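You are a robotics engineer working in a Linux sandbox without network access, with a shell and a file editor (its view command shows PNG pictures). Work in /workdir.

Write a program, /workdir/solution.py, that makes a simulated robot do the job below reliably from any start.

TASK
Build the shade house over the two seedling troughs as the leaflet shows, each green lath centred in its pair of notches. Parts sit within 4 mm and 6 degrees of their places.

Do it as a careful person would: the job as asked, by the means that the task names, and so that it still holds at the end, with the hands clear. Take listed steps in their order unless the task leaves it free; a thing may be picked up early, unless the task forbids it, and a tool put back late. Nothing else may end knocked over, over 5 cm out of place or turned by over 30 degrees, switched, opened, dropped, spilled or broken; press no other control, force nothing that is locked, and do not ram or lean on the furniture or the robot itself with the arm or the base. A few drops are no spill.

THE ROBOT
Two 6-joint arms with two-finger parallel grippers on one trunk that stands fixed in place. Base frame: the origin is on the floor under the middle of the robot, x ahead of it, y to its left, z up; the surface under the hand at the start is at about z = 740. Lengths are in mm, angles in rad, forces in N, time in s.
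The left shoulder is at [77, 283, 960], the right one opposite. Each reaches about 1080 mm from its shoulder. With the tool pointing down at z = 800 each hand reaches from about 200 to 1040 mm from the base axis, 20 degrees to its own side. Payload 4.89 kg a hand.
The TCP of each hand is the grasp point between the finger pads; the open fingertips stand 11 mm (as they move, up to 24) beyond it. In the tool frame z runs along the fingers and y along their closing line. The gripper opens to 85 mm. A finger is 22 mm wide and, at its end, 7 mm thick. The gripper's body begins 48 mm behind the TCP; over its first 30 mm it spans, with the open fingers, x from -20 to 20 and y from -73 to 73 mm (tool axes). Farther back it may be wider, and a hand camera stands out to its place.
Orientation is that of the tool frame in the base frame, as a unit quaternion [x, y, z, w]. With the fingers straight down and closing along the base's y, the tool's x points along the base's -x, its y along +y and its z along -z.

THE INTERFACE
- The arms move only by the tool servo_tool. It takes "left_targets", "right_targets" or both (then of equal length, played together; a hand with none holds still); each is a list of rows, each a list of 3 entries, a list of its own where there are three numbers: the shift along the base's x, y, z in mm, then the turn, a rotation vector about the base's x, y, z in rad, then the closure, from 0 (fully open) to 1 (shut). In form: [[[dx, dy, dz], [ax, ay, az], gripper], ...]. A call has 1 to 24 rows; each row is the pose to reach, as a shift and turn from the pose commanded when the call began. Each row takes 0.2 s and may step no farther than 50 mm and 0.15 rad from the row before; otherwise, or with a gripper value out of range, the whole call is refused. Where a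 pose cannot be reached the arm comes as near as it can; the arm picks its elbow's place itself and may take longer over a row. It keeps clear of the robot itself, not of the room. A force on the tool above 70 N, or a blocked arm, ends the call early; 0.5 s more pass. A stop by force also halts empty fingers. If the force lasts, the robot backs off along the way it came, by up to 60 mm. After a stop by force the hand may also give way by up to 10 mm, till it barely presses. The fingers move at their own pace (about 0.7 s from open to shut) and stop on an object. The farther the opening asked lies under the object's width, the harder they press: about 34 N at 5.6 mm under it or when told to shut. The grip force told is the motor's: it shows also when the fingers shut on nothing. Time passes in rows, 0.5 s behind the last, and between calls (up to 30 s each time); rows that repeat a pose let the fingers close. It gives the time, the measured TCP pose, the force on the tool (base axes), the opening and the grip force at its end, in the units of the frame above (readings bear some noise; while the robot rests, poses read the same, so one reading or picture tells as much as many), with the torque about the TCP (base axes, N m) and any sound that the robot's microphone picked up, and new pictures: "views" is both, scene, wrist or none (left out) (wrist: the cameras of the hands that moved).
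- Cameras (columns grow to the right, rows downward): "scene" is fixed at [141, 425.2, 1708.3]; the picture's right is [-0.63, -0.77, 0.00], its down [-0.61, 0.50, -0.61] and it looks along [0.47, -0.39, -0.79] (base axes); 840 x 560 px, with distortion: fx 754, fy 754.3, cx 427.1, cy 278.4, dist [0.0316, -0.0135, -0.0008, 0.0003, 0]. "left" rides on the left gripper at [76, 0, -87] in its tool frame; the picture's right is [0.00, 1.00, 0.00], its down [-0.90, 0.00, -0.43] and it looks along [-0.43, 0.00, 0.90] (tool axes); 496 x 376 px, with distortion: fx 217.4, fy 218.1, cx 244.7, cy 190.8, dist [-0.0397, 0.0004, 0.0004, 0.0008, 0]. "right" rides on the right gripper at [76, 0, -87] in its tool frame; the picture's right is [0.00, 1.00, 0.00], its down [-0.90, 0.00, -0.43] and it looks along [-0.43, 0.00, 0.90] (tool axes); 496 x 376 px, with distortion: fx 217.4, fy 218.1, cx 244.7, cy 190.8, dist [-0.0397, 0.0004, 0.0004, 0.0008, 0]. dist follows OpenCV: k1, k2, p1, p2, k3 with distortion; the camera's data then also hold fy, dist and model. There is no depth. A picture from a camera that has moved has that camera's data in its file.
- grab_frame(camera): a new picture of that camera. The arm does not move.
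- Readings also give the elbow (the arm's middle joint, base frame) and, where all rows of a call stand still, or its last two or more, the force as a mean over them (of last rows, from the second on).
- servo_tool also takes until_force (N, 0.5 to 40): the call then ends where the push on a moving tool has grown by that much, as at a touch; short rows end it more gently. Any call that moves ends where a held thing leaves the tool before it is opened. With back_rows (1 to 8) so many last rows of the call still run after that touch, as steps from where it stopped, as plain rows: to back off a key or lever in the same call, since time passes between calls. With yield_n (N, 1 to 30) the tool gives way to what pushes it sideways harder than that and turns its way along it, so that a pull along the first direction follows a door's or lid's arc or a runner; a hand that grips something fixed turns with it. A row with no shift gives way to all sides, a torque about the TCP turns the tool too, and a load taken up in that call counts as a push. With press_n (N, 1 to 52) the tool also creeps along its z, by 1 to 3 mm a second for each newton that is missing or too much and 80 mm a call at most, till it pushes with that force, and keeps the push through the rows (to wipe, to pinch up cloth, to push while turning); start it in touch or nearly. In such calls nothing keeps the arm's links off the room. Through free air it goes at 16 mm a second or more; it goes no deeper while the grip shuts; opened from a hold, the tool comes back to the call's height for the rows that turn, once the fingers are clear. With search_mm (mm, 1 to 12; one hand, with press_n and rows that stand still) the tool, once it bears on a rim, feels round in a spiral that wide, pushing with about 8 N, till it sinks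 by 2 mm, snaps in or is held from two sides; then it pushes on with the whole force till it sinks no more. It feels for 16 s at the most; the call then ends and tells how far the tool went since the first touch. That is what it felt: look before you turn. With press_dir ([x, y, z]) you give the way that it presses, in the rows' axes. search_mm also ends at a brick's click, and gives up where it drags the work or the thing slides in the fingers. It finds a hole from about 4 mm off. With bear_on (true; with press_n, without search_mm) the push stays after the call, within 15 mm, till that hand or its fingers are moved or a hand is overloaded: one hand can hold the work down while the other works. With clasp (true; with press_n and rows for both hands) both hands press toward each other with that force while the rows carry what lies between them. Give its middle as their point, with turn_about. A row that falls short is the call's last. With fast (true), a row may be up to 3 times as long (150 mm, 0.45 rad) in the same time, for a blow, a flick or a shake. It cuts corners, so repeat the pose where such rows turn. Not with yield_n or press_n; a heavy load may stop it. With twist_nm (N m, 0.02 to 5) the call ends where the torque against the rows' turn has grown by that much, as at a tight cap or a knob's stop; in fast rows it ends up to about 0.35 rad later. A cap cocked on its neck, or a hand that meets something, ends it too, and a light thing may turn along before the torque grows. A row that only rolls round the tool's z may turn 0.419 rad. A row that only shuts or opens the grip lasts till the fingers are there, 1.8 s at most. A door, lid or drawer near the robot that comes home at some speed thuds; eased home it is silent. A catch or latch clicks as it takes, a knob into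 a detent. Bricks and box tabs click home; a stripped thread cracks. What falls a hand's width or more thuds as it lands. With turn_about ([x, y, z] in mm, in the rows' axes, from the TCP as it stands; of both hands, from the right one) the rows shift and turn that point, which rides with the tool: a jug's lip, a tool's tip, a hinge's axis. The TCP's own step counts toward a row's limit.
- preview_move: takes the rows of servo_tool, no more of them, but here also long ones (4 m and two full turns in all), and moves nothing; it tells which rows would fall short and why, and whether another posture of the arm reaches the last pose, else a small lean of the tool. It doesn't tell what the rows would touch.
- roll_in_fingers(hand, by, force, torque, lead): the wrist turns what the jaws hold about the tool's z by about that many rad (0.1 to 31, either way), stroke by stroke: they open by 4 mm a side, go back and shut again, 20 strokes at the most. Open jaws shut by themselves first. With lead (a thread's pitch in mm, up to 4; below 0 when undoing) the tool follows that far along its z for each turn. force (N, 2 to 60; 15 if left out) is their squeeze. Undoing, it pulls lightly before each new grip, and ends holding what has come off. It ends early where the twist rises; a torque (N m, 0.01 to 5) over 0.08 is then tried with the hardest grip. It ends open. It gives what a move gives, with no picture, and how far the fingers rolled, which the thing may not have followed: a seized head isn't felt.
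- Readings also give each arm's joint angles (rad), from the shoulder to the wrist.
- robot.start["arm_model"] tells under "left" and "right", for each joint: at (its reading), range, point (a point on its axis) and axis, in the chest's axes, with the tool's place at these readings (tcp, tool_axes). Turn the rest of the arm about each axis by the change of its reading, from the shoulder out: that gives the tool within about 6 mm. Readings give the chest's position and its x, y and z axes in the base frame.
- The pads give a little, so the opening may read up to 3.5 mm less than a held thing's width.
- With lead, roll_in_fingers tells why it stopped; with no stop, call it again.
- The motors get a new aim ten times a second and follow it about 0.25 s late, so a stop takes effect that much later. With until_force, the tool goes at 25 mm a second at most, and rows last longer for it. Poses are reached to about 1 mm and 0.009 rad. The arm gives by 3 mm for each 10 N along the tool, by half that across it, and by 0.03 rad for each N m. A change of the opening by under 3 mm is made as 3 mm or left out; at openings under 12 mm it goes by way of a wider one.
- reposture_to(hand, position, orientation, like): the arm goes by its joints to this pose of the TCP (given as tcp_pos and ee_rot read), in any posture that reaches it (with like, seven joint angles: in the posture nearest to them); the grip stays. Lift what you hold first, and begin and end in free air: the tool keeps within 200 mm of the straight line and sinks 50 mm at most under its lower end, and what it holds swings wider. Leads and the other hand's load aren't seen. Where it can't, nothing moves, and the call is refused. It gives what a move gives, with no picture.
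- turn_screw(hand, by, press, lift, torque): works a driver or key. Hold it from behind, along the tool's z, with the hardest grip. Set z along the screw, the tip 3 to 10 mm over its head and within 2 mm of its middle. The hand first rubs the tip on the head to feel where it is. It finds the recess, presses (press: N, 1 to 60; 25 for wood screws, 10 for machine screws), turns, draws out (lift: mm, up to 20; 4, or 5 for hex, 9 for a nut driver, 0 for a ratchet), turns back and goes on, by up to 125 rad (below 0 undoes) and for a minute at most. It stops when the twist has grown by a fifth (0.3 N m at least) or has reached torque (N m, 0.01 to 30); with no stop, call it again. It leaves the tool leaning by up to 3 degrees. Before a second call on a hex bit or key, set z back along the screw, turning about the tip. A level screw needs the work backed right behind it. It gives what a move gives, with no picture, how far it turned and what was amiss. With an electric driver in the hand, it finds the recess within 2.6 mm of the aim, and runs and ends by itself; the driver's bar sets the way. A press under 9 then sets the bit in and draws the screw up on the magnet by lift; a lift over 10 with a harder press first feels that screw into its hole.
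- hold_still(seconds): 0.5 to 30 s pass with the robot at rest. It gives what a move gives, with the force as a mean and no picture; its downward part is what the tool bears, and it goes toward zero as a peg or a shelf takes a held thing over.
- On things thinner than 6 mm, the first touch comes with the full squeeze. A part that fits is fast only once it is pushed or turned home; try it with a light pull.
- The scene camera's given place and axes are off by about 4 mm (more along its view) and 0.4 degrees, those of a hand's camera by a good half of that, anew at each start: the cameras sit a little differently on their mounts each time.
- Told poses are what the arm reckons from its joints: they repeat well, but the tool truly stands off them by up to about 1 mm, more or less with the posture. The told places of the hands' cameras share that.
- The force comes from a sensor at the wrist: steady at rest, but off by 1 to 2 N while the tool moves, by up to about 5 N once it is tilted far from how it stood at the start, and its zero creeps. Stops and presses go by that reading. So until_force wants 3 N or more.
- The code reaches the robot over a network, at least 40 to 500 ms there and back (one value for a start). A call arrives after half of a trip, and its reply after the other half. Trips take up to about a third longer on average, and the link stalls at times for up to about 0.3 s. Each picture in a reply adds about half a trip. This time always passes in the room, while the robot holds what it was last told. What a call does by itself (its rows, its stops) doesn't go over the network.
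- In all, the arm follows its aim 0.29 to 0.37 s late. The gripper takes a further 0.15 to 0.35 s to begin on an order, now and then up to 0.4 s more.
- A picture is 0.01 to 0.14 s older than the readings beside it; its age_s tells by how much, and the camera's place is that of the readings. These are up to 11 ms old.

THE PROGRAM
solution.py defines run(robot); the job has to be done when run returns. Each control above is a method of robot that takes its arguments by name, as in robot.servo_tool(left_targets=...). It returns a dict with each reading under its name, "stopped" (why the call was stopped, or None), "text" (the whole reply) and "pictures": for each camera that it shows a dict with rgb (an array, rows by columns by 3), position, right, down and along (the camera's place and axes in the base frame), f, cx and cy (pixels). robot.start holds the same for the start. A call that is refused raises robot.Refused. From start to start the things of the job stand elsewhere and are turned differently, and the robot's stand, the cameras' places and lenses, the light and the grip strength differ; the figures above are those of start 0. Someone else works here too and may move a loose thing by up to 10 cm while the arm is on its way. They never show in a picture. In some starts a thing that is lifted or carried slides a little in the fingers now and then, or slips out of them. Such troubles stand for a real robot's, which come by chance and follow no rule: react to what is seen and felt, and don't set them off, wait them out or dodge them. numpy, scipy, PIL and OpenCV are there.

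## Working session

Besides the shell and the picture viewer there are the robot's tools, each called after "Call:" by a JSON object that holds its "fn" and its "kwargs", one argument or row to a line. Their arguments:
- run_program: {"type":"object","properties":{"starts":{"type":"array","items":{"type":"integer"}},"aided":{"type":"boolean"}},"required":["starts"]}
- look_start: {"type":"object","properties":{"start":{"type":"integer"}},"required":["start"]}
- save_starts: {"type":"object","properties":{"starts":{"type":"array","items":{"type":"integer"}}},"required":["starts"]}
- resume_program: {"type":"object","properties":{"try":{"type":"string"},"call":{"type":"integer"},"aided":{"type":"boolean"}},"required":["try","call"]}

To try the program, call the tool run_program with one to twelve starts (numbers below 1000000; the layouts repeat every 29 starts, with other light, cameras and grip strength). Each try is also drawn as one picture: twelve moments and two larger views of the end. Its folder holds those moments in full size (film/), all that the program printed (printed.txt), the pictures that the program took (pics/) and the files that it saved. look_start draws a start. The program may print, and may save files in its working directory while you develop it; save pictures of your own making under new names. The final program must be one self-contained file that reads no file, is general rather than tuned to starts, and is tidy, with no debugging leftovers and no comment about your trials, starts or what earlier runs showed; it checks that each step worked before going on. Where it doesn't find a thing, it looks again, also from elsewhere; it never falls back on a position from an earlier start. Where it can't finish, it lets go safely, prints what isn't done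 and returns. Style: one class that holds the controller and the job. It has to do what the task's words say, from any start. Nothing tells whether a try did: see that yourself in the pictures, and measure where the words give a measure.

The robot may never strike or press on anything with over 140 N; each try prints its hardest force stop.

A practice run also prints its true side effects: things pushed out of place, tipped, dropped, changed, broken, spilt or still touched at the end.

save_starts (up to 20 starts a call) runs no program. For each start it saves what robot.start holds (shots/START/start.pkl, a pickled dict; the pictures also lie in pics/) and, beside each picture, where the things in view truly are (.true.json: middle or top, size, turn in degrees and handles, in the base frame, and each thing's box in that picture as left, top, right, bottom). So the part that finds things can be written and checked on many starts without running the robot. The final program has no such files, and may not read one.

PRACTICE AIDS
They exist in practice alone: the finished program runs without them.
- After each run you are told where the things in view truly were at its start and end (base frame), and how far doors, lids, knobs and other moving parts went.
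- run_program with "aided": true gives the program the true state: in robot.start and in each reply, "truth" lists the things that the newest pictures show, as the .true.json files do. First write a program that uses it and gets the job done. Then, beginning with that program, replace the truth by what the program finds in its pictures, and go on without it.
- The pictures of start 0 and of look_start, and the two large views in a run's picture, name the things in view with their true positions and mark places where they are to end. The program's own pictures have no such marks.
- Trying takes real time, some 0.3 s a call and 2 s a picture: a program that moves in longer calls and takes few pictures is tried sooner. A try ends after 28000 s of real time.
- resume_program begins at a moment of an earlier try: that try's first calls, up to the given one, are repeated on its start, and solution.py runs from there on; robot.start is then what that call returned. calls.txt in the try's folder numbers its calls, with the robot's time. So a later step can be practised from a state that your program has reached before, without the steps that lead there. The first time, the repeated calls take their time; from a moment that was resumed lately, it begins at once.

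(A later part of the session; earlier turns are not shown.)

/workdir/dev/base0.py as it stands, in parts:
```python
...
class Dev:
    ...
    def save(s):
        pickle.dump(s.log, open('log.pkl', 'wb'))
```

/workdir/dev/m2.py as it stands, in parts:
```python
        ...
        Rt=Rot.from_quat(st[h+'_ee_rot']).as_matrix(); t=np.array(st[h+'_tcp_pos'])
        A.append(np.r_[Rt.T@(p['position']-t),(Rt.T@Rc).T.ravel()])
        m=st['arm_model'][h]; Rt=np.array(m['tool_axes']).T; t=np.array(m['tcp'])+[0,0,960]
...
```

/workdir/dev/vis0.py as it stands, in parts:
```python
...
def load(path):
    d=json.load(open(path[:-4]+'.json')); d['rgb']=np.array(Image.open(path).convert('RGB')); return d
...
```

View /workdir/v/a.png

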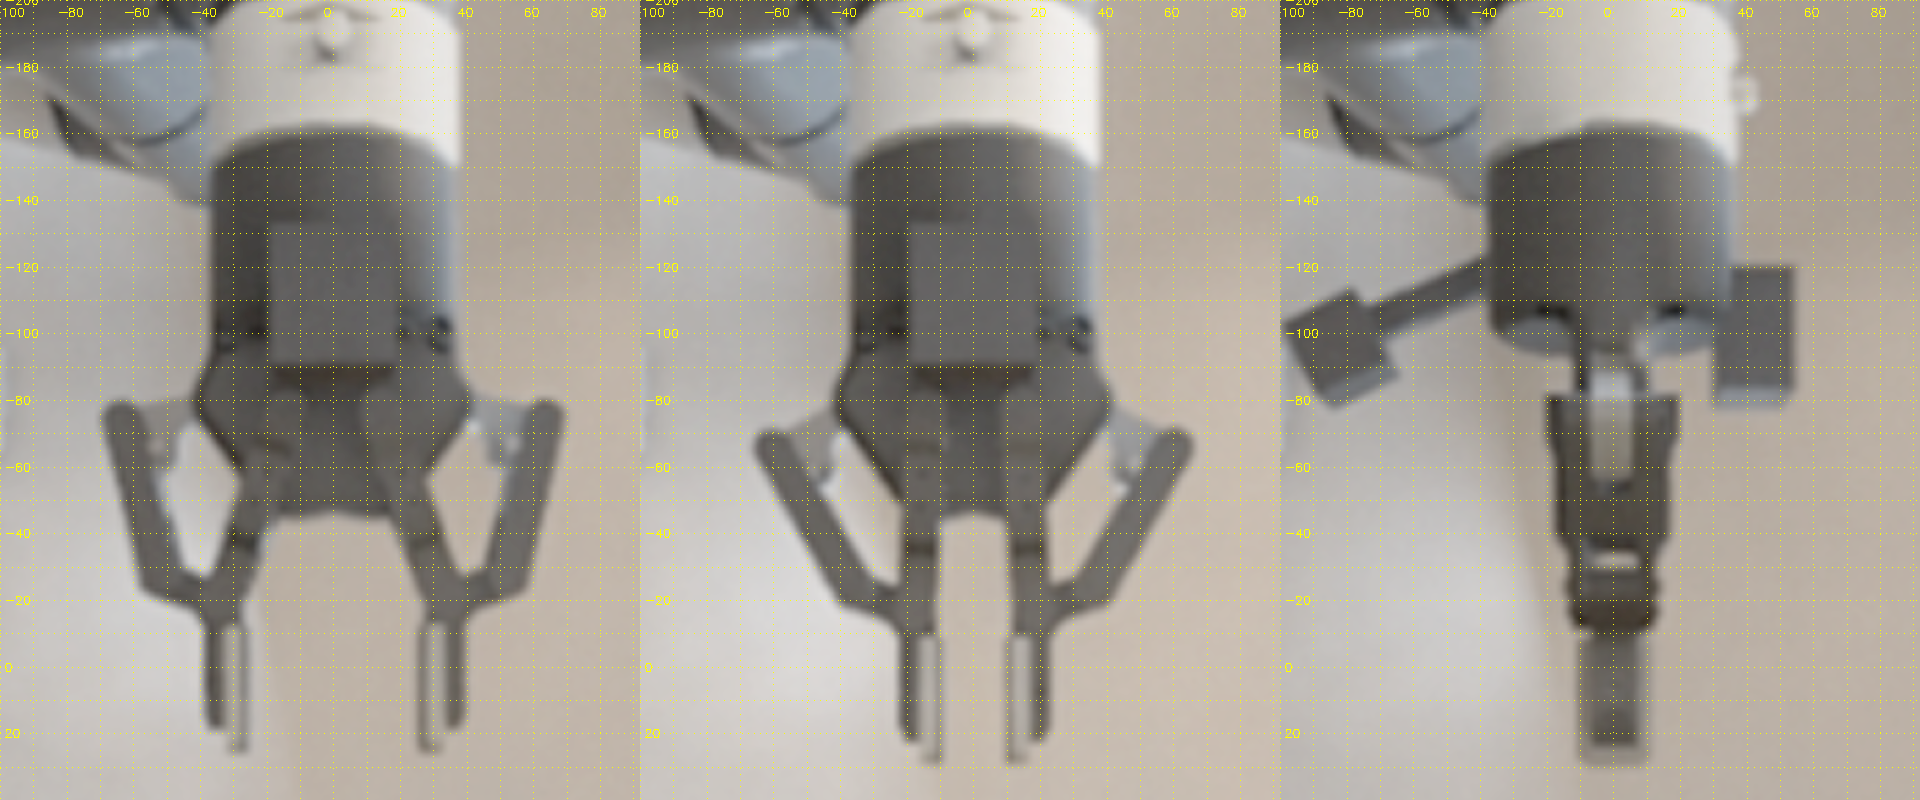

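View /workdir/v/b.png

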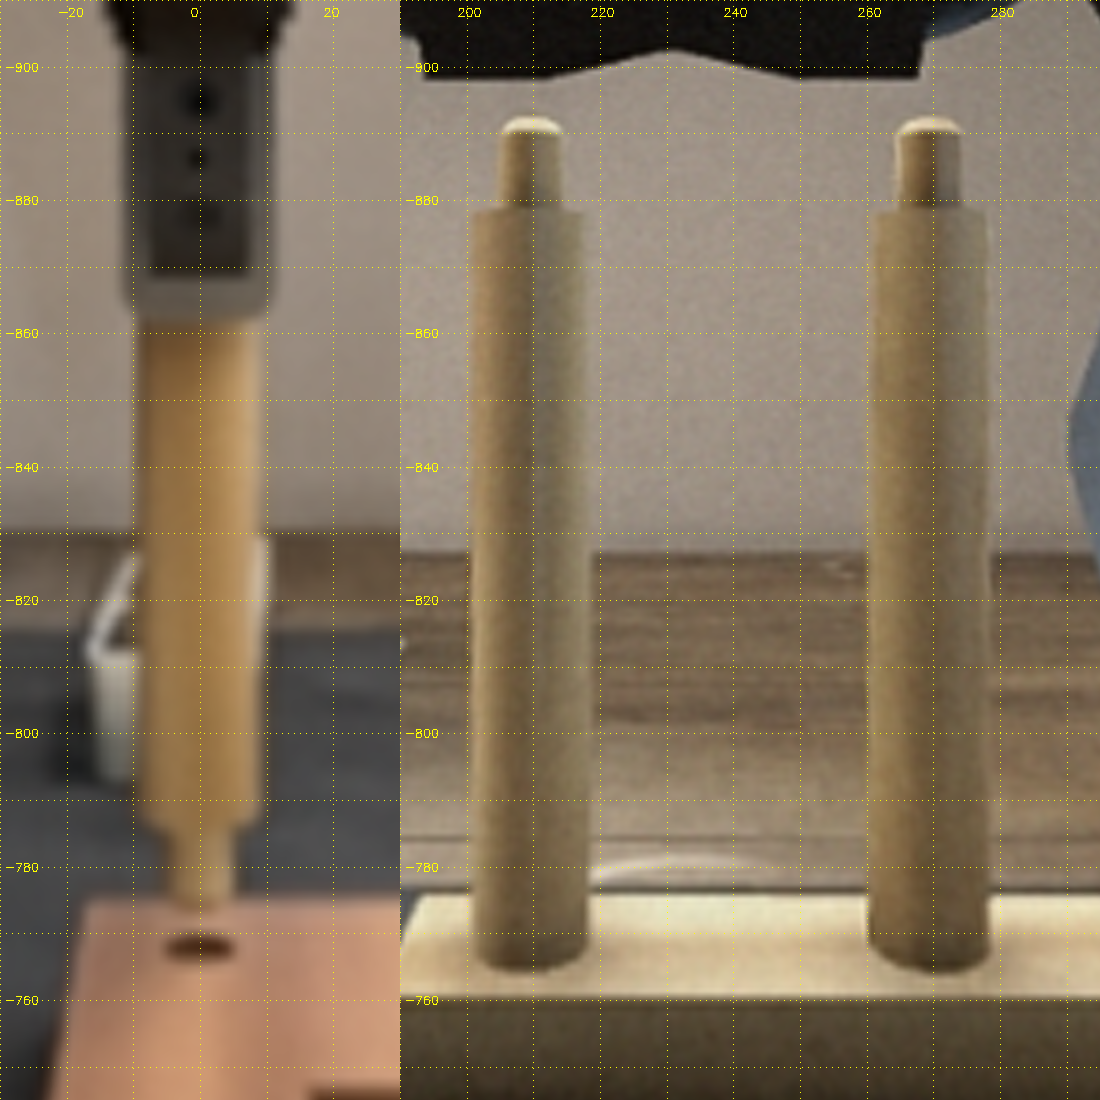

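View /workdir/v/c.png

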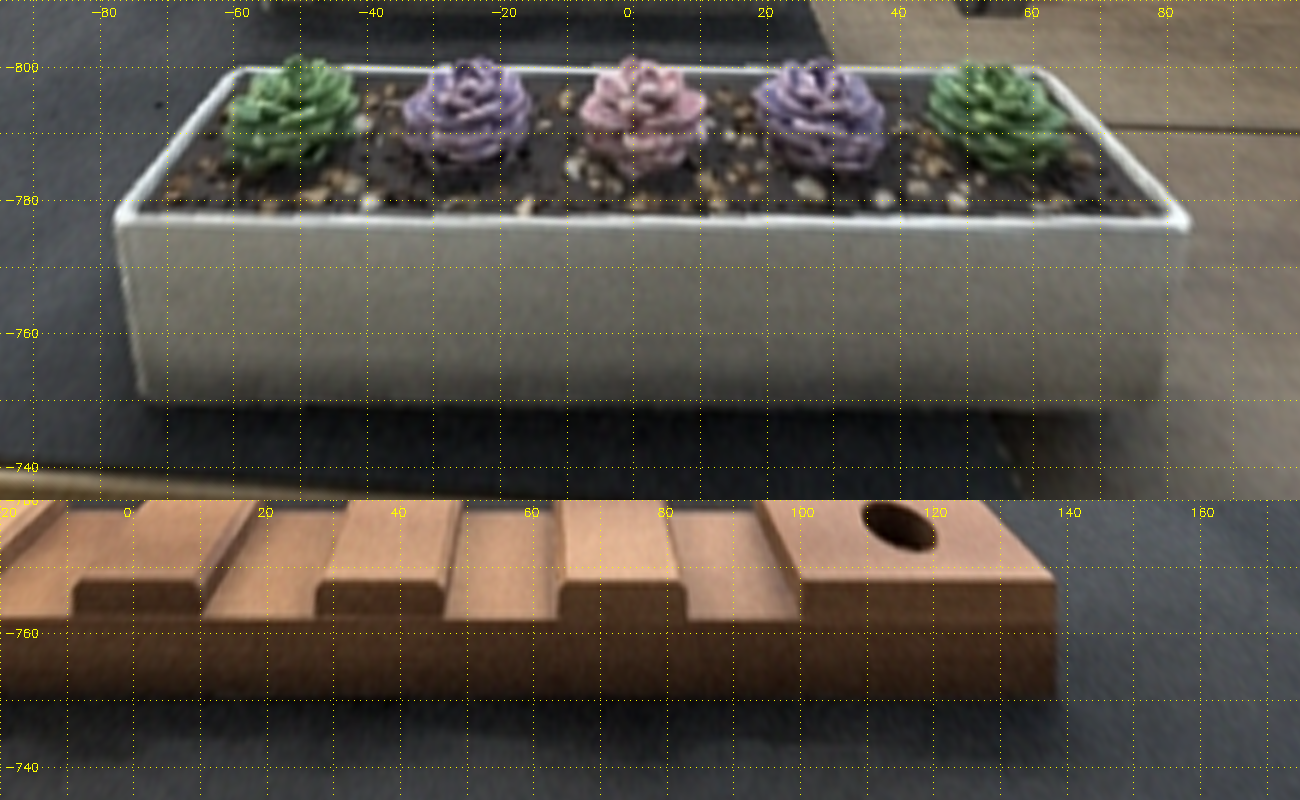

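```bash
mkdir -p /workdir/dev/src; cd /workdir; cat > dev/src/10_head.py <<'EOF'
"""Builds the shade house: troughs, posts, beams and laths, in the leaflet's order.

Lengths are in mm. A part's frame has its origin in the part's middle, x along its
length and z out of its upper face.
"""
import itertools
from types import SimpleNamespace as Record

import cv2
import numpy as np
from scipy import fft
from scipy.spatial.transform import Rotation

HANDS = ("left", "right")
TABLE_Z = 740.0
SIZE = {
    "board": (860.0, 320.0, 12.0),
    "rack": (212.0, 30.0, 18.0),
    "leaflet": (420.0, 297.0, 2.0),
    "floor": (280.0, 176.0, 20.0),
    "trough": (160.0, 40.0, 28.0),
    "post": (138.0, 18.0, 18.0),
    "beam": (280.0, 22.0, 18.0),
    "lath": (200.0, 16.0, 11.0),
}
HOLE_X, HOLE_Y, RECESS_Y = 122.0, 70.0, 38.0
RECESS_DEPTH, NOTCH_DEPTH, TENON, PLANT_HEIGHT = 6.0, 6.0, 14.0, 12.0
NOTCHES = (-90.0, -54.0, -18.0, 18.0, 54.0, 90.0)
UP = np.array([0.0, 0.0, 1.0])
TOOL_DOWN = np.diag([-1.0, 1.0, -1.0, 1.0])


def frame(at=(0, 0, 0), turn=(0, 0, 0)):
    """The 4x4 pose with this origin and this rotation vector."""
    pose = np.eye(4)
    pose[:3, :3] = cv2.Rodrigues(np.array(turn, float))[0]
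    pose[:3, 3] = at
    return pose


def spin(axis, degrees):
    return frame(turn=np.eye(3)["xyz".index(axis)] * np.radians(degrees))


def inverse(pose):
    result = np.eye(4)
    result[:3, :3] = pose[:3, :3].T
    result[:3, 3] = -pose[:3, 3] @ pose[:3, :3]
    return result


def carry(pose, points):
    return points @ pose[:3, :3].T + pose[:3, 3]


def turn_of(pose):
    return Rotation.from_matrix(pose[:3, :3]).as_rotvec()


def length(vectors):
    return np.linalg.norm(vectors, axis=-1)


def unit(vectors):
    return vectors / np.maximum(length(vectors), 1e-9)[..., None]


def raised(pose, height):
    return frame((0, 0, height)) @ pose


def rectangle(x0, x1, y0, y1):
    return [(x0, y0), (x1, y0), (x1, y1), (x0, y1)]


def circle(x, radius, sides=16):
    """Corners, anticlockwise, of a polygon whose sides touch the circle."""
    angles = np.arange(sides) * 2 * np.pi / sides
    return np.add(x, np.c_[np.cos(angles), np.sin(angles)] * radius / np.cos(np.pi / sides))


class ShadeHouseBuilder:
EOF
cat > dev/src/30_vision.py <<'EOF'
    # ------------------------------------------------------------------ shapes

    @staticmethod
    def face_edges(face, loops, width, weight=1.0, step=7.0, ridge=0.0):
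        """Edge samples of a flat face whose material lies to the left of its loops.

        A row holds the point, the direction into the face, the face's normal, the
        face's width there, the sample's weight and, for a thin bright rim, its width.
        """
        rows = []
        for loop in loops:
            corners = np.array(loop, float)
            for a, b in zip(corners, np.roll(corners, -1, 0)):
                side = length(b - a)
                count = 1 if side < 5 else max(5, int(side / step))
                margin = min(2.5 / side, 0.25)
                inward = np.array([a[1] - b[1], b[0] - a[0], 0]) / side
                for share in np.linspace(margin, 1 - margin, count) if count > 1 else [0.5]:
                    point = carry(face, np.append(a + share * (b - a), 0))
                    rows.append(np.r_[point, face[:3, :3] @ inward, face[:3, 2], width, weight, ridge])
        return np.array(rows)

    def build_outline(self, kind):
        x, y, z = np.array(SIZE[kind]) / 2
        top, bottom = frame((0, 0, z)), spin("x", 180) @ frame((0, 0, z))
        flanks = [spin("x", 90) @ frame((0, 0, y)), spin("z", 180) @ spin("x", 90) @ frame((0, 0, y))]
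        ends = [spin("z", turn) @ spin("x", 90) @ frame((0, 0, x)) for turn in (90, -90)]
        plan, edges = rectangle(-x, x, -y, y), self.face_edges
        if kind == "floor":
            holes = [circle((i * HOLE_X, j * HOLE_Y), 5.3)[::-1] for i in (-1, 1) for j in (-1, 1)]
            faces = [edges(top, [plan] + holes, 10)]
        elif kind == "trough":
            faces = [edges(top, [rectangle(1 - x, x - 1, 1 - y, y - 1)], 30, step=5, ridge=2.0)]
        elif kind == "beam":
            cuts = [-x] + [n + side for n in NOTCHES for side in (-9.4, 9.4)] + [x]
            teeth = [rectangle(a, b, -y, y) for a, b in zip(cuts[::2], cuts[1::2])]
            holes = [circle((i * HOLE_X, 0), 5.6)[::-1] for i in (-1, 1)]
            comb = [(-x, -z), (x, -z), (x, z)]
            for n in NOTCHES[::-1]:
                comb += [(n + 8.5, z), (n + 8.5, z - NOTCH_DEPTH), (n - 8.5, z - NOTCH_DEPTH), (n - 8.5, z)]
            faces = [edges(top, teeth, 16), edges(top, holes, 5), edges(bottom, [plan], 20), edges(bottom, holes, 5)]
            faces += [edges(flank, [comb + [(-x, z)]], 10) for flank in flanks]
            faces += [edges(end, [rectangle(-y, y, -z, z)], 18) for end in ends]
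        elif kind == "lath":
            faces = [edges(face, [plan], 2 * y) for face in (top, bottom)]
            faces += [edges(flank, [rectangle(-x, x, -z, z)], 2 * z) for flank in flanks]
            faces += [edges(end, [rectangle(-y, y, -z, z)], 2 * z) for end in ends]
        elif kind == "post":
            faces = [edges(end @ frame((0, 0, -back)), [circle((0, 0), radius, 20)], width)
                     for end in ends for back, radius, width in ((TENON, y, 4), (1.2, 5, 8))]
        else:
            faces = [edges(top, [plan], 10, step=12)]
        return np.vstack([np.c_[face, np.full(len(face), n)] for n, face in enumerate(faces)])

    def edges_seen(self, part, eye):
        """The part's edge samples that face this eye, in the base frame."""
        rows = self.outlines[part.kind].copy()
        local = carry(inverse(part.pose), eye)
        facing = np.sum(unit(local - rows[:, :3]) * rows[:, 6:9], 1)
        rows[:, 10] *= np.where(rows[:, 6:9] @ part.pose[2, :3] > 0.6, 1.0, 0.25)
        if part.kind == "post":
            toward = unit(local * (0, 1, 1))
            side = np.cross((1, 0, 0), toward)
            near = unit(rows[:, :3] * (0, 1, 1)) @ toward
            inner = np.abs(rows[:, 0]) < SIZE["post"][0] / 2 - TENON + 1
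            far_rim = (facing < 0) & (near > 0.3) & inner
            rows[far_rim, 6:9] *= -1
            rows[far_rim, 10] = 1.0
            rows = rows[far_rim | ((facing > 0.15) & ((near > -0.6) | ~inner))]
            rows[:, 10] = np.maximum(rows[:, 10], 0.7)
            flanks = [np.r_[x, 9 * sign * side[1:], -sign * side, toward, 9, 0.5, 0, 9 + sign]
                      for x in np.linspace(-51, 51, 18) for sign in (-1, 1)]
            rows = np.vstack([rows, flanks])
        else:
            rows = rows[facing > 0.15]
        turn = part.pose[:3, :3].T
        return Record(point=carry(part.pose, rows[:, :3]), inward=rows[:, 3:6] @ turn, normal=rows[:, 6:9] @ turn,
                      width=rows[:, 9], weight=rows[:, 10], ridge=rows[:, 11], face=rows[:, 12])

    @staticmethod
    def tip_reach(gap):
        """How far the fingertips stand beyond the TCP at this opening."""
        return np.sqrt(57.5 ** 2 - (gap / 2 - 5.65) ** 2) - 33.1

    def hand_spheres(self, gap):
        """Spheres (x, y, z, radius in the tool frame) that cover the gripper and its camera."""
        gap = round(gap)
        if gap not in self.hand_shapes:
            y, tip = gap / 2, self.tip_reach(gap)
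            finger = [(x, y + 3.3, z, 3.3) for x in (-7.7, -2.6, 2.6, 7.7) for z in np.linspace(tip - 3.3, tip - 35, 8)]
            finger += [(x, y + out, tip - 0.5, 0.5) for x in (-10.5, 10.5) for out in (0.5, 6)]
            finger += [(x, y + 10, z, 3.7) for x in (-4, 0, 4) for z in np.linspace(tip - 9.5, tip - 35, 7)]
            knuckle, hub = np.array([y + 7.5, tip - 44.5]), np.array([y + 26, tip - 51])
            elbow = np.array([62.5, -87.5 + 1.5 * (tip - 11)])
            for a, b, half in ((knuckle, hub, 7), (hub, elbow, 7.5), (knuckle, (13, -77), 12), (elbow, (35, -83), 4)):
                finger += [(x, *place, 7.0) for x in (-half, 0, half) for place in np.linspace(a, b, 8)]
            body = [(x, v, z, 12.0) for x in (-8, 8) for v in (-16, 0, 16) for z in (-61, -76)]
            body += [(0, 0, z, 39.0) for z in range(-115, -200, -20)] + [(0, v, -84, 18.0) for v in (-24, 24)]
            body += [(x, v, -106, 12.0) for x, v in circle((0, 0), 26, 12)]
            body += [(-43, v, z, 14.0) for v in (-8, 8) for z in (-95, -113)]
            body += [(82, v, -99, 17.0) for v in (-9, 9)] + [(x, 0, -110 + 0.43 * (x - 62), 10.0) for x in (46, 62)]
            self.hand_shapes[gap] = np.vstack([finger, np.multiply(finger, (1, -1, 1, 1)), body])
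        return self.hand_shapes[gap]

    @staticmethod
    def solids(part):
        """Rounded boxes (pose, half sizes, radius) that cover a part."""
        half = np.array(SIZE[part.kind]) / 2
        if part.kind == "post":
            return [(part.pose, half - (TENON + 3, 9, 9), 9.0), (part.pose, half - (5, 9, 9), 5.0)]
        if part.kind == "trough":
            return [(part.pose, half, 0.0), (part.pose @ frame((0, 0, half[2])), np.array([60.0, 0, 0]), PLANT_HEIGHT)]
        return [(part.pose, half, 0.0)]

    # ---------------------------------------------------------------- pictures

    def make_view(self, hand, picture, gap):
        told = np.eye(4)
        told[:3] = np.array([picture[key] for key in ("right", "down", "along", "position")], float).T
        told[:3, :3] = Rotation.from_matrix(told[:3, :3]).as_matrix()
        image = cv2.GaussianBlur(np.asarray(picture["rgb"], np.float32)[..., :3], (0, 0), 0.7)
        lens = (picture["f"], picture.get("fy", picture["f"]), picture["cx"], picture["cy"])
        view = Record(hand=hand, told=told, image=image, lens=lens, dist=picture.get("dist", np.zeros(5)))
        view.clear = self.clear_pixels(view, gap)
        return view

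    def eye(self, view):
        return view.told @ self.camera_fix[view.hand]

    def project(self, view, points):
        """Pixels of points in the base frame; points behind the camera land off the picture."""
        local = carry(inverse(self.eye(view)), points)
        x, y = np.clip(np.moveaxis(local[..., :2] / np.maximum(local[..., 2:], 1e-3), -1, 0), -2.2, 2.2)
        k1, k2, p1, p2, k3 = view.dist
        r2 = x * x + y * y
        radial = 1 + r2 * (k1 + r2 * (k2 + r2 * k3))
        fx, fy, cx, cy = view.lens
        return np.stack([fx * (x * radial + 2 * p1 * x * y + p2 * (r2 + 2 * x * x)) + cx,
                         fy * (y * radial + 2 * p2 * x * y + p1 * (r2 + 2 * y * y)) + cy], -1)

    @staticmethod
    def sample(image, pixels):
        pixels = pixels.astype(np.float32)
        return cv2.remap(image, pixels[..., 0], pixels[..., 1], cv2.INTER_LINEAR)

    def clear_pixels(self, view, gap):
        """1 where the picture is not taken up by the hand's own gripper."""
        height, width = view.image.shape[:2]
        fx, fy, cx, cy = view.lens
        grid = np.stack(np.meshgrid(np.arange(0.5, width, 2), np.arange(0.5, height, 2)), -1)
        flat = cv2.undistortPoints(grid.reshape(-1, 1, 2), np.array([[fx, 0, cx], [0, fy, cy], [0, 0, 1]]),
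                                   np.array(view.dist, float))[:, 0]
        rays = unit(np.c_[flat, np.ones(len(flat))]).astype(np.float32)
        spheres = self.hand_spheres(gap)
        spheres = spheres[spheres[:, 0] < 40]
        centres = carry(inverse(self.mount[view.hand] @ self.camera_fix[view.hand]), spheres[:, :3])
        limit = np.sqrt(length(centres) ** 2 - (spheres[:, 3] + 1.0) ** 2)
        clear = ~np.any(rays @ centres.T.astype(np.float32) > limit, 1)
        clear = cv2.resize(clear.reshape(grid.shape[:2]).astype(np.float32), (width, height))
        clear = cv2.morphologyEx(clear, cv2.MORPH_OPEN, np.ones((7, 7), np.uint8))
        clear[:2] = clear[-2:] = clear[:, :2] = clear[:, -2:] = 0
        return clear

    def hidden(self, eye, points, others):
        """Which points lie behind one of the other parts, seen from the eye."""
        result = np.zeros(len(points), bool)
        for part in others:
            for pose, half, radius in self.solids(part):
                back = inverse(pose)
                start, rays = carry(back, eye), (points - eye) @ back[:3, :3].T
                rays[np.abs(rays) < 1e-9] = 1e-9
                half = half + radius + (1.0, 1.0, -0.5)
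                a, b = (-half - start) / rays, (half - start) / rays
                enter, leave = np.minimum(a, b).max(1), np.maximum(a, b).min(1)
                result |= (enter < leave) & (leave > 0) & (enter < 1 - 4 / length(rays))
        return result

    def trace(self, view, part, reach, others):
        """Looks across each visible edge of the part for the real edge, within reach mm."""
        eye = self.eye(view)[:3, 3]
        edge = self.edges_seen(part, eye)
        if not len(edge.point):
            return None
        pixel = self.project(view, edge.point)
        slope = np.stack([self.project(view, edge.point + 0.1 * axis) - pixel for axis in np.eye(3)], -1) / 0.1
        along = unit(np.einsum("nij,nj->ni", slope, np.cross(edge.normal, edge.inward)))
        across = along[:, ::-1] * (1, -1)
        scale = np.einsum("ni,nij,nj->n", across, slope, edge.inward)
        across *= -np.sign(scale)[:, None]
        scale = np.abs(scale)
        keep = self.sample(view.clear, pixel[:, None] + across[:, None] * np.array([-2, 0, 2])[:, None]).min(1) > 0.9
        keep &= (scale * edge.width > 2.5) & ~self.hidden(eye, edge.point, others)
        if keep.sum() < 3:
            return None
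        edge = Record(**{name: values[keep] for name, values in vars(edge).items()})
        pixel, slope, along, across, scale = (values[keep] for values in (pixel, slope, along, across, scale))

        span = np.clip(reach * view.lens[0] / length(edge.point - eye), 2.0, 16.0)
        steps = np.arange(-np.ceil(span.max()) - 5, np.ceil(span.max()) + 5.1, 0.5)
        line = pixel[:, None] + across[:, None] * steps[:, None]
        colours = sum(self.sample(view.image, line + shift * along[:, None]) for shift in (-1, 0, 1)) / 3
        usable = (self.sample(view.clear, line) > 0.9) & (np.abs(steps) <= span[:, None])
        inside = pixel - across * np.minimum(0.45 * scale * edge.width, 3 + span)[:, None]
        strength, score = self.edge_scores(edge, colours, self.sample(view.image, inside[:, None])[:, 0], scale)
        peak = (strength >= np.roll(strength, 1, 1)) & (strength > np.roll(strength, -1, 1))
        score = score * peak * usable * (1 - 0.5 * (steps / span[:, None]) ** 2)
        rows, best = np.arange(len(pixel)), np.clip(score.argmax(1), 2, len(steps) - 3)
        before, at, after = (strength[rows, best + shift] for shift in (-2, 0, 2))
        offset = steps[best] + np.clip(0.5 * (before - after) / np.minimum(before - 2 * at + after, -1e-6), -0.5, 0.5)
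        found = np.clip(score[rows, best] / 22, 0, 1) ** 2
        return Record(point=edge.point, offset=offset, span=span, found=found, weight=edge.weight, pixel=pixel,
                      across=across, gradient=np.einsum("ni,nij->nj", across, slope), ridge=edge.ridge)

    @staticmethod
    def edge_scores(edge, colours, inside, scale):
        """How sharp, and how much like this face's border, each place on the search lines is."""
        change = np.roll(colours, -2, 1) - np.roll(colours, 2, 1)
        if edge.ridge.any():
            rise = change.min(2) * (change.min(2) > 0) + change.max(2) * (change.max(2) < 0)
            half = np.clip(np.round(edge.ridge * scale), 3, 8).astype(int)[:, None]
            index = np.arange(rise.shape[1])
            up = np.take_along_axis(rise, (index - half) % len(index), 1)
            down = -np.take_along_axis(rise, (index + half) % len(index), 1)
            return up + down, 2 * np.sqrt(np.maximum(up, 0) * np.maximum(down, 0))
        own = np.zeros_like(inside)
        for face in np.unique(edge.face):
            own[edge.face == face] = np.median(inside[edge.face == face], 0)
        own = 0.6 * own + 0.4 * inside
        apart = length(colours - own[:, None]) / (0.25 * length(own) + 20)[:, None]
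        inner, outer = np.roll(apart, 4, 1), np.roll(apart, -4, 1)
        strength = length(change)
        return strength, strength * np.exp(-0.5 * inner ** 2) * (outer > 0.7 * inner)

    def fit(self, parts, views, sigma, reaches=(4, 2, 1, 1), axes=np.eye(3), calibrate=False):
        """Moves the parts, as one body, onto their edges in the views.

        sigma says how far the body may be off, in mm and degrees along these axes. With
        calibrate, the mount of the views' camera is corrected too. Returns the share of
        the visible edges that were found, their number and the pose's remaining doubt.
        """
        sigma = np.r_[sigma[:3], np.radians(sigma[3:])]
        prior = 1 / np.r_[sigma, [3.0] * 3, [0.006] * 3] ** 2
        prior[6:] *= 1.0 if calibrate else 1e9
        total, hand = np.zeros(12), views[0].hand
        others = self.things()
        result = Record(share=0.0, count=0.0, doubt=sigma, traces=[])
        for reach in reaches:
            centre = parts[0].pose[:3, 3]
            rows, result.traces = [], []
            for view, part in itertools.product(views, parts):
                seen = self.trace(view, part, reach, [other for other in others if other is not part])
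                if seen is not None:
                    eye, g = self.eye(view), seen.gradient
                    rows.append(np.c_[g @ axes, np.cross(seen.point - centre, g) @ axes, -g @ eye[:3, :3],
                                      -np.cross(seen.point - eye[:3, 3], g) @ eye[:3, :3],
                                      seen.offset, seen.span, seen.found, seen.weight])
                    result.traces.append((view, seen))
            if not rows:
                return result
            rows = np.vstack(rows)
            slopes, (offset, span, found, weight) = rows[:, :12], rows[:, 12:].T
            step = np.zeros(12)
            for shrink in (1.3, 1.0, 0.8, 0.6, 0.5):
                miss = offset - slopes @ step
                trust = weight * found / (1 + (miss / (0.5 * shrink * span)) ** 2) ** 2 / 0.7 ** 2
                normal = slopes.T @ (slopes * trust[:, None]) + np.diag(prior)
                step = np.linalg.solve(normal, slopes.T @ (trust * offset) - prior * total)
            total += step
            move = frame(centre + axes @ step[:3], axes @ step[3:6]) @ frame(-centre)
            for part in parts:
                part.pose = move @ part.pose
            if calibrate:
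                self.camera_fix[hand] = self.camera_fix[hand] @ frame(step[6:9], step[9:])
            on_edge = (np.abs(offset - slopes @ step) < 1.0) * np.minimum(4 * found, 1)
            result.share, result.count = np.average(on_edge, weights=weight ** 2), np.sum(on_edge * weight)
            result.doubt = np.sqrt(np.diag(np.linalg.inv(normal)))[:6]
        return result

EOF
cat > dev/t1.py <<'EOF'
import sys, pickle; sys.path.insert(0,'dev')
src=open('dev/src/10_head.py').read()+open('dev/src/30_vision.py').read()
exec(src)
from PIL import Image
np.set_printoptions(precision=2,suppress=True,linewidth=200)
class B(ShadeHouseBuilder):
    def __init__(s):
        s.outlines={k:s.build_outline(k) for k in SIZE}; s.hand_shapes={}; s.camera_fix={h:np.eye(4) for h in HANDS}; s.mount={}; s.parts=[]
    def things(s): return s.parts
def overlay(res,scale=2):
    out={}
    for view,t in res.traces:
        if id(view) not in out:
            im=np.clip(view.image,0,255)*(0.6+0.4*view.clear[...,None])
            out[id(view)]=cv2.resize(im.astype(np.uint8),None,fx=scale,fy=scale,interpolation=cv2.INTER_CUBIC)
        im=out[id(view)]
        for p,a,o,f in zip(t.pixel,t.across,t.offset,t.found):
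            q=(p+0.5)*scale-0.5; e=(p+a*o+0.5)*scale-0.5
            cv2.circle(im,tuple(int(round(x)) for x in q),1,(0,0,255) if f>0.25 and abs(o)<1 else (255,0,0),-1)
            if f>0.25: cv2.line(im,tuple(int(round(x)) for x in q),tuple(int(round(x)) for x in e),(0,255,255),1)
    return list(out.values())
def tile(ims,path,cols=2):
    h,w=ims[0].shape[:2]; W=np.zeros((h*((len(ims)+cols-1)//cols),w*cols,3),np.uint8)
    for i,im in enumerate(ims): W[(i//cols)*h:(i//cols+1)*h,(i%cols)*w:(i%cols+1)*w]=im
    Image.fromarray(W).save(path)
b=B()
logs=pickle.load(open('runs/004_start0/log.pkl','rb'))+pickle.load(open('runs/005_start0/log.pkl','rb'))
def toolpose(last,h):
    T=np.eye(4); T[:3,:3]=Rotation.from_quat(last[h+'_ee_rot']).as_matrix(); T[:3,3]=last[h+'_tcp_pos']; return T
def told(p):
    T=np.eye(4); T[:3]=np.array([p[k] for k in ("right","down","along","position")]).T; return T
for h in HANDS:
    Ms=[inverse(toolpose(l,hh))@told(r['pictures'][hh]) for t,hh,l,r in logs if hh==h]
    M=np.eye(4); M[:3,3]=np.mean([m[:3,3] for m in Ms],0); M[:3,:3]=Rotation.from_matrix([m[:3,:3] for m in Ms]).mean().as_matrix(); b.mount[h]=M
V=[]
for t,h,l,r in logs:
    v=b.make_view(h,r['pictures'][h],l[h+'_finger_gap']); v.tag=t; v.tool=toolpose(l,h); V.append(v)
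if __name__=='__main__':
  import time
  for mode in ('told','tool'):
    if mode=='tool':
        for v in V: v.told=v.tool@b.mount[v.hand]
    b.camera_fix['left']=np.eye(4)
    floor=Record(kind='floor',pose=frame((680,-2,762))@spin('z',-90))
    vs=[v for v in V if v.hand=='left' and v.tag in('cal','floor','floor90','a')]
    t0=time.time()
    res=b.fit([floor],vs,(10,10,10,.01,.01,3),reaches=(6,4,2,1,1),calibrate=True)
    print(mode,time.time()-t0,res.share,res.count,floor.pose[:3,3],np.degrees(turn_of(floor.pose)),b.camera_fix['left'][:3,3],np.degrees(turn_of(b.camera_fix['left'])))
    if mode=='told': tile(overlay(res,2)[:6],'v/a.png',2)
    for v in [v for v in V if v.hand=='left']:
        f=Record(kind='floor',pose=floor.pose.copy())
        r=b.fit([f],[v],(3,3,3,.01,.01,1))
        if r.count>80: print(v.tag,round(r.share,2),int(r.count),f.pose[:3,3],np.degrees(turn_of(f.pose))[2].round(2),'bias',np.round([np.median(t.offset[t.found>.5]) for _,t in r.traces],2))
EOF
python3 dev/t1.py
```

```text
told 0.06977653503417969 0.9976069835802779 1619.116134350791 [680.02  -2.   762.06] [ -0.    -0.   -89.91] [-1.18  1.81 -2.99] [ 0.08 -0.12 -0.02]
a 1.0 189 [679.78  -2.18 761.84] -89.9 bias [0.08]
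floor 0.99 177 [679.86  -2.09 762.2 ] -89.9 bias [0.05]
floor 1.0 136 [680.14  -2.2  762.04] -89.89 bias [0.03]
floor90 1.0 106 [679.95  -1.92 761.99] -89.92 bias [0.03]
beamside 0.98 99 [679.79  -1.91 762.15] -89.86 bias [-0.01]
post 0.98 91 [680.29  -2.4  761.84] -89.96 bias [0.05]
post 1.0 89 [680.05  -2.4  761.59] -90.02 bias [0.05]
leaf 1.0 93 [679.34  -2.65 761.77] -89.88 bias [0.01]
cal 0.99 143 [679.84  -1.96 762.08] -89.88 bias [0.03]
cal 1.0 176 [679.94  -1.93 761.98] -89.92 bias [0.03]
cal 1.0 176 [680.02  -2.18 762.03] -89.93 bias [0.03]
cal 1.0 165 [680.12  -1.95 761.85] -89.89 bias [0.02]
cal 1.0 139 [680.23  -1.93 762.3 ] -89.87 bias [0.04]
cal 0.99 152 [680.06  -1.92 762.12] -89.9 bias [0.01]
g 1.0 155 [679.48  -1.23 762.38] -89.93 bias [0.01]
g 0.99 113 [679.63  -1.23 762.01] -89.99 bias [0.01]
g 0.99 140 [679.92  -2.22 761.94] -89.9 bias [0.06]
g 0.99 172 [679.87  -2.11 762.18] -89.93 bias [0.08]
post 1.0 139 [680.45  -2.42 761.78] -89.94 bias [0.05]
post 1.0 90 [680.08  -2.61 761.56] -89.95 bias [0.02]
post 1.0 90 [680.08  -2.63 761.59] -89.96 bias [0.02]
post 1.0 115 [680.3   -2.34 761.79] -89.92 bias [0.03]
post 0.86 138 [680.02  -2.18 761.99] -89.91 bias [0.07]
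post 0.83 126 [679.99  -1.99 762.07] -89.9 bias [0.05]
post 0.74 93 [680.01  -1.85 762.23] -89.89 bias [0.01]
post 0.7 87 [680.07  -2.26 762.32] -89.9 bias [0.03]
post 0.85 153 [680.46  -2.37 762.56] -89.93 bias [0.02]
tool 0.06093716621398926 0.9970193347025315 1618.1623802222086 [679.82  -1.79 762.97] [ -0.     0.   -89.99] [-0.85  2.04 -3.84] [ 0.07 -0.17  0.05]
a 1.0 189 [679.85  -1.82 761.93] -89.98 bias [0.07]
floor 0.99 177 [679.62  -1.72 762.71] -89.94 bias [0.05]
floor 1.0 136 [679.82  -1.77 762.92] -89.96 bias [0.03]
floor90 1.0 106 [679.71  -1.72 762.91] -90.12 bias [0.01]
beamside 0.98 99 [679.36  -1.87 762.88] -89.93 bias [-0.01]
post 0.98 91 [679.97  -1.98 762.61] -90.0 bias [0.05]
post 1.0 89 [679.73  -2.44 762.44] -90.07 bias [0.05]
leaf 1.0 93 [679.04  -1.8  762.5 ] -90.01 bias [0.]
cal 0.99 143 [679.53  -1.92 762.86] -89.92 bias [0.03]
cal 1.0 176 [679.94  -1.79 762.91] -90.0 bias [0.04]
cal 1.0 176 [679.79  -2.   762.85] -89.97 bias [0.04]
cal 1.0 165 [679.82  -1.84 762.92] -90.0 bias [0.02]
cal 1.0 139 [680.05  -1.93 763.2 ] -89.97 bias [0.02]
cal 0.99 151 [679.7   -1.86 763.44] -89.96 bias [0.03]
g 1.0 155 [679.34  -1.07 762.8 ] -89.96 bias [0.]
g 0.99 113 [679.4   -1.07 762.42] -90.02 bias [0.01]
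g 0.99 140 [679.6   -2.01 762.92] -90.0 bias [0.06]
g 0.99 172 [679.56  -1.91 763.17] -90.04 bias [0.08]
post 1.0 139 [680.    -1.89 762.83] -90.02 bias [0.04]
post 1.0 90 [679.78  -2.14 762.59] -90.05 bias [0.02]
post 1.0 90 [679.68  -2.14 762.7 ] -90.06 bias [0.03]
post 1.0 115 [679.7   -2.16 762.99] -90.02 bias [0.03]
post 0.86 138 [679.53  -1.92 763.33] -90.0 bias [0.07]
post 0.83 126 [679.78  -2.03 763.15] -90.01 bias [0.05]
post 0.74 94 [679.81  -2.26 763.13] -89.98 bias [0.01]
post 0.7 87 [679.58  -2.07 763.42] -90.03 bias [0.03]
post 0.85 153 [680.12  -2.26 763.07] -90.01 bias [0.01]
```

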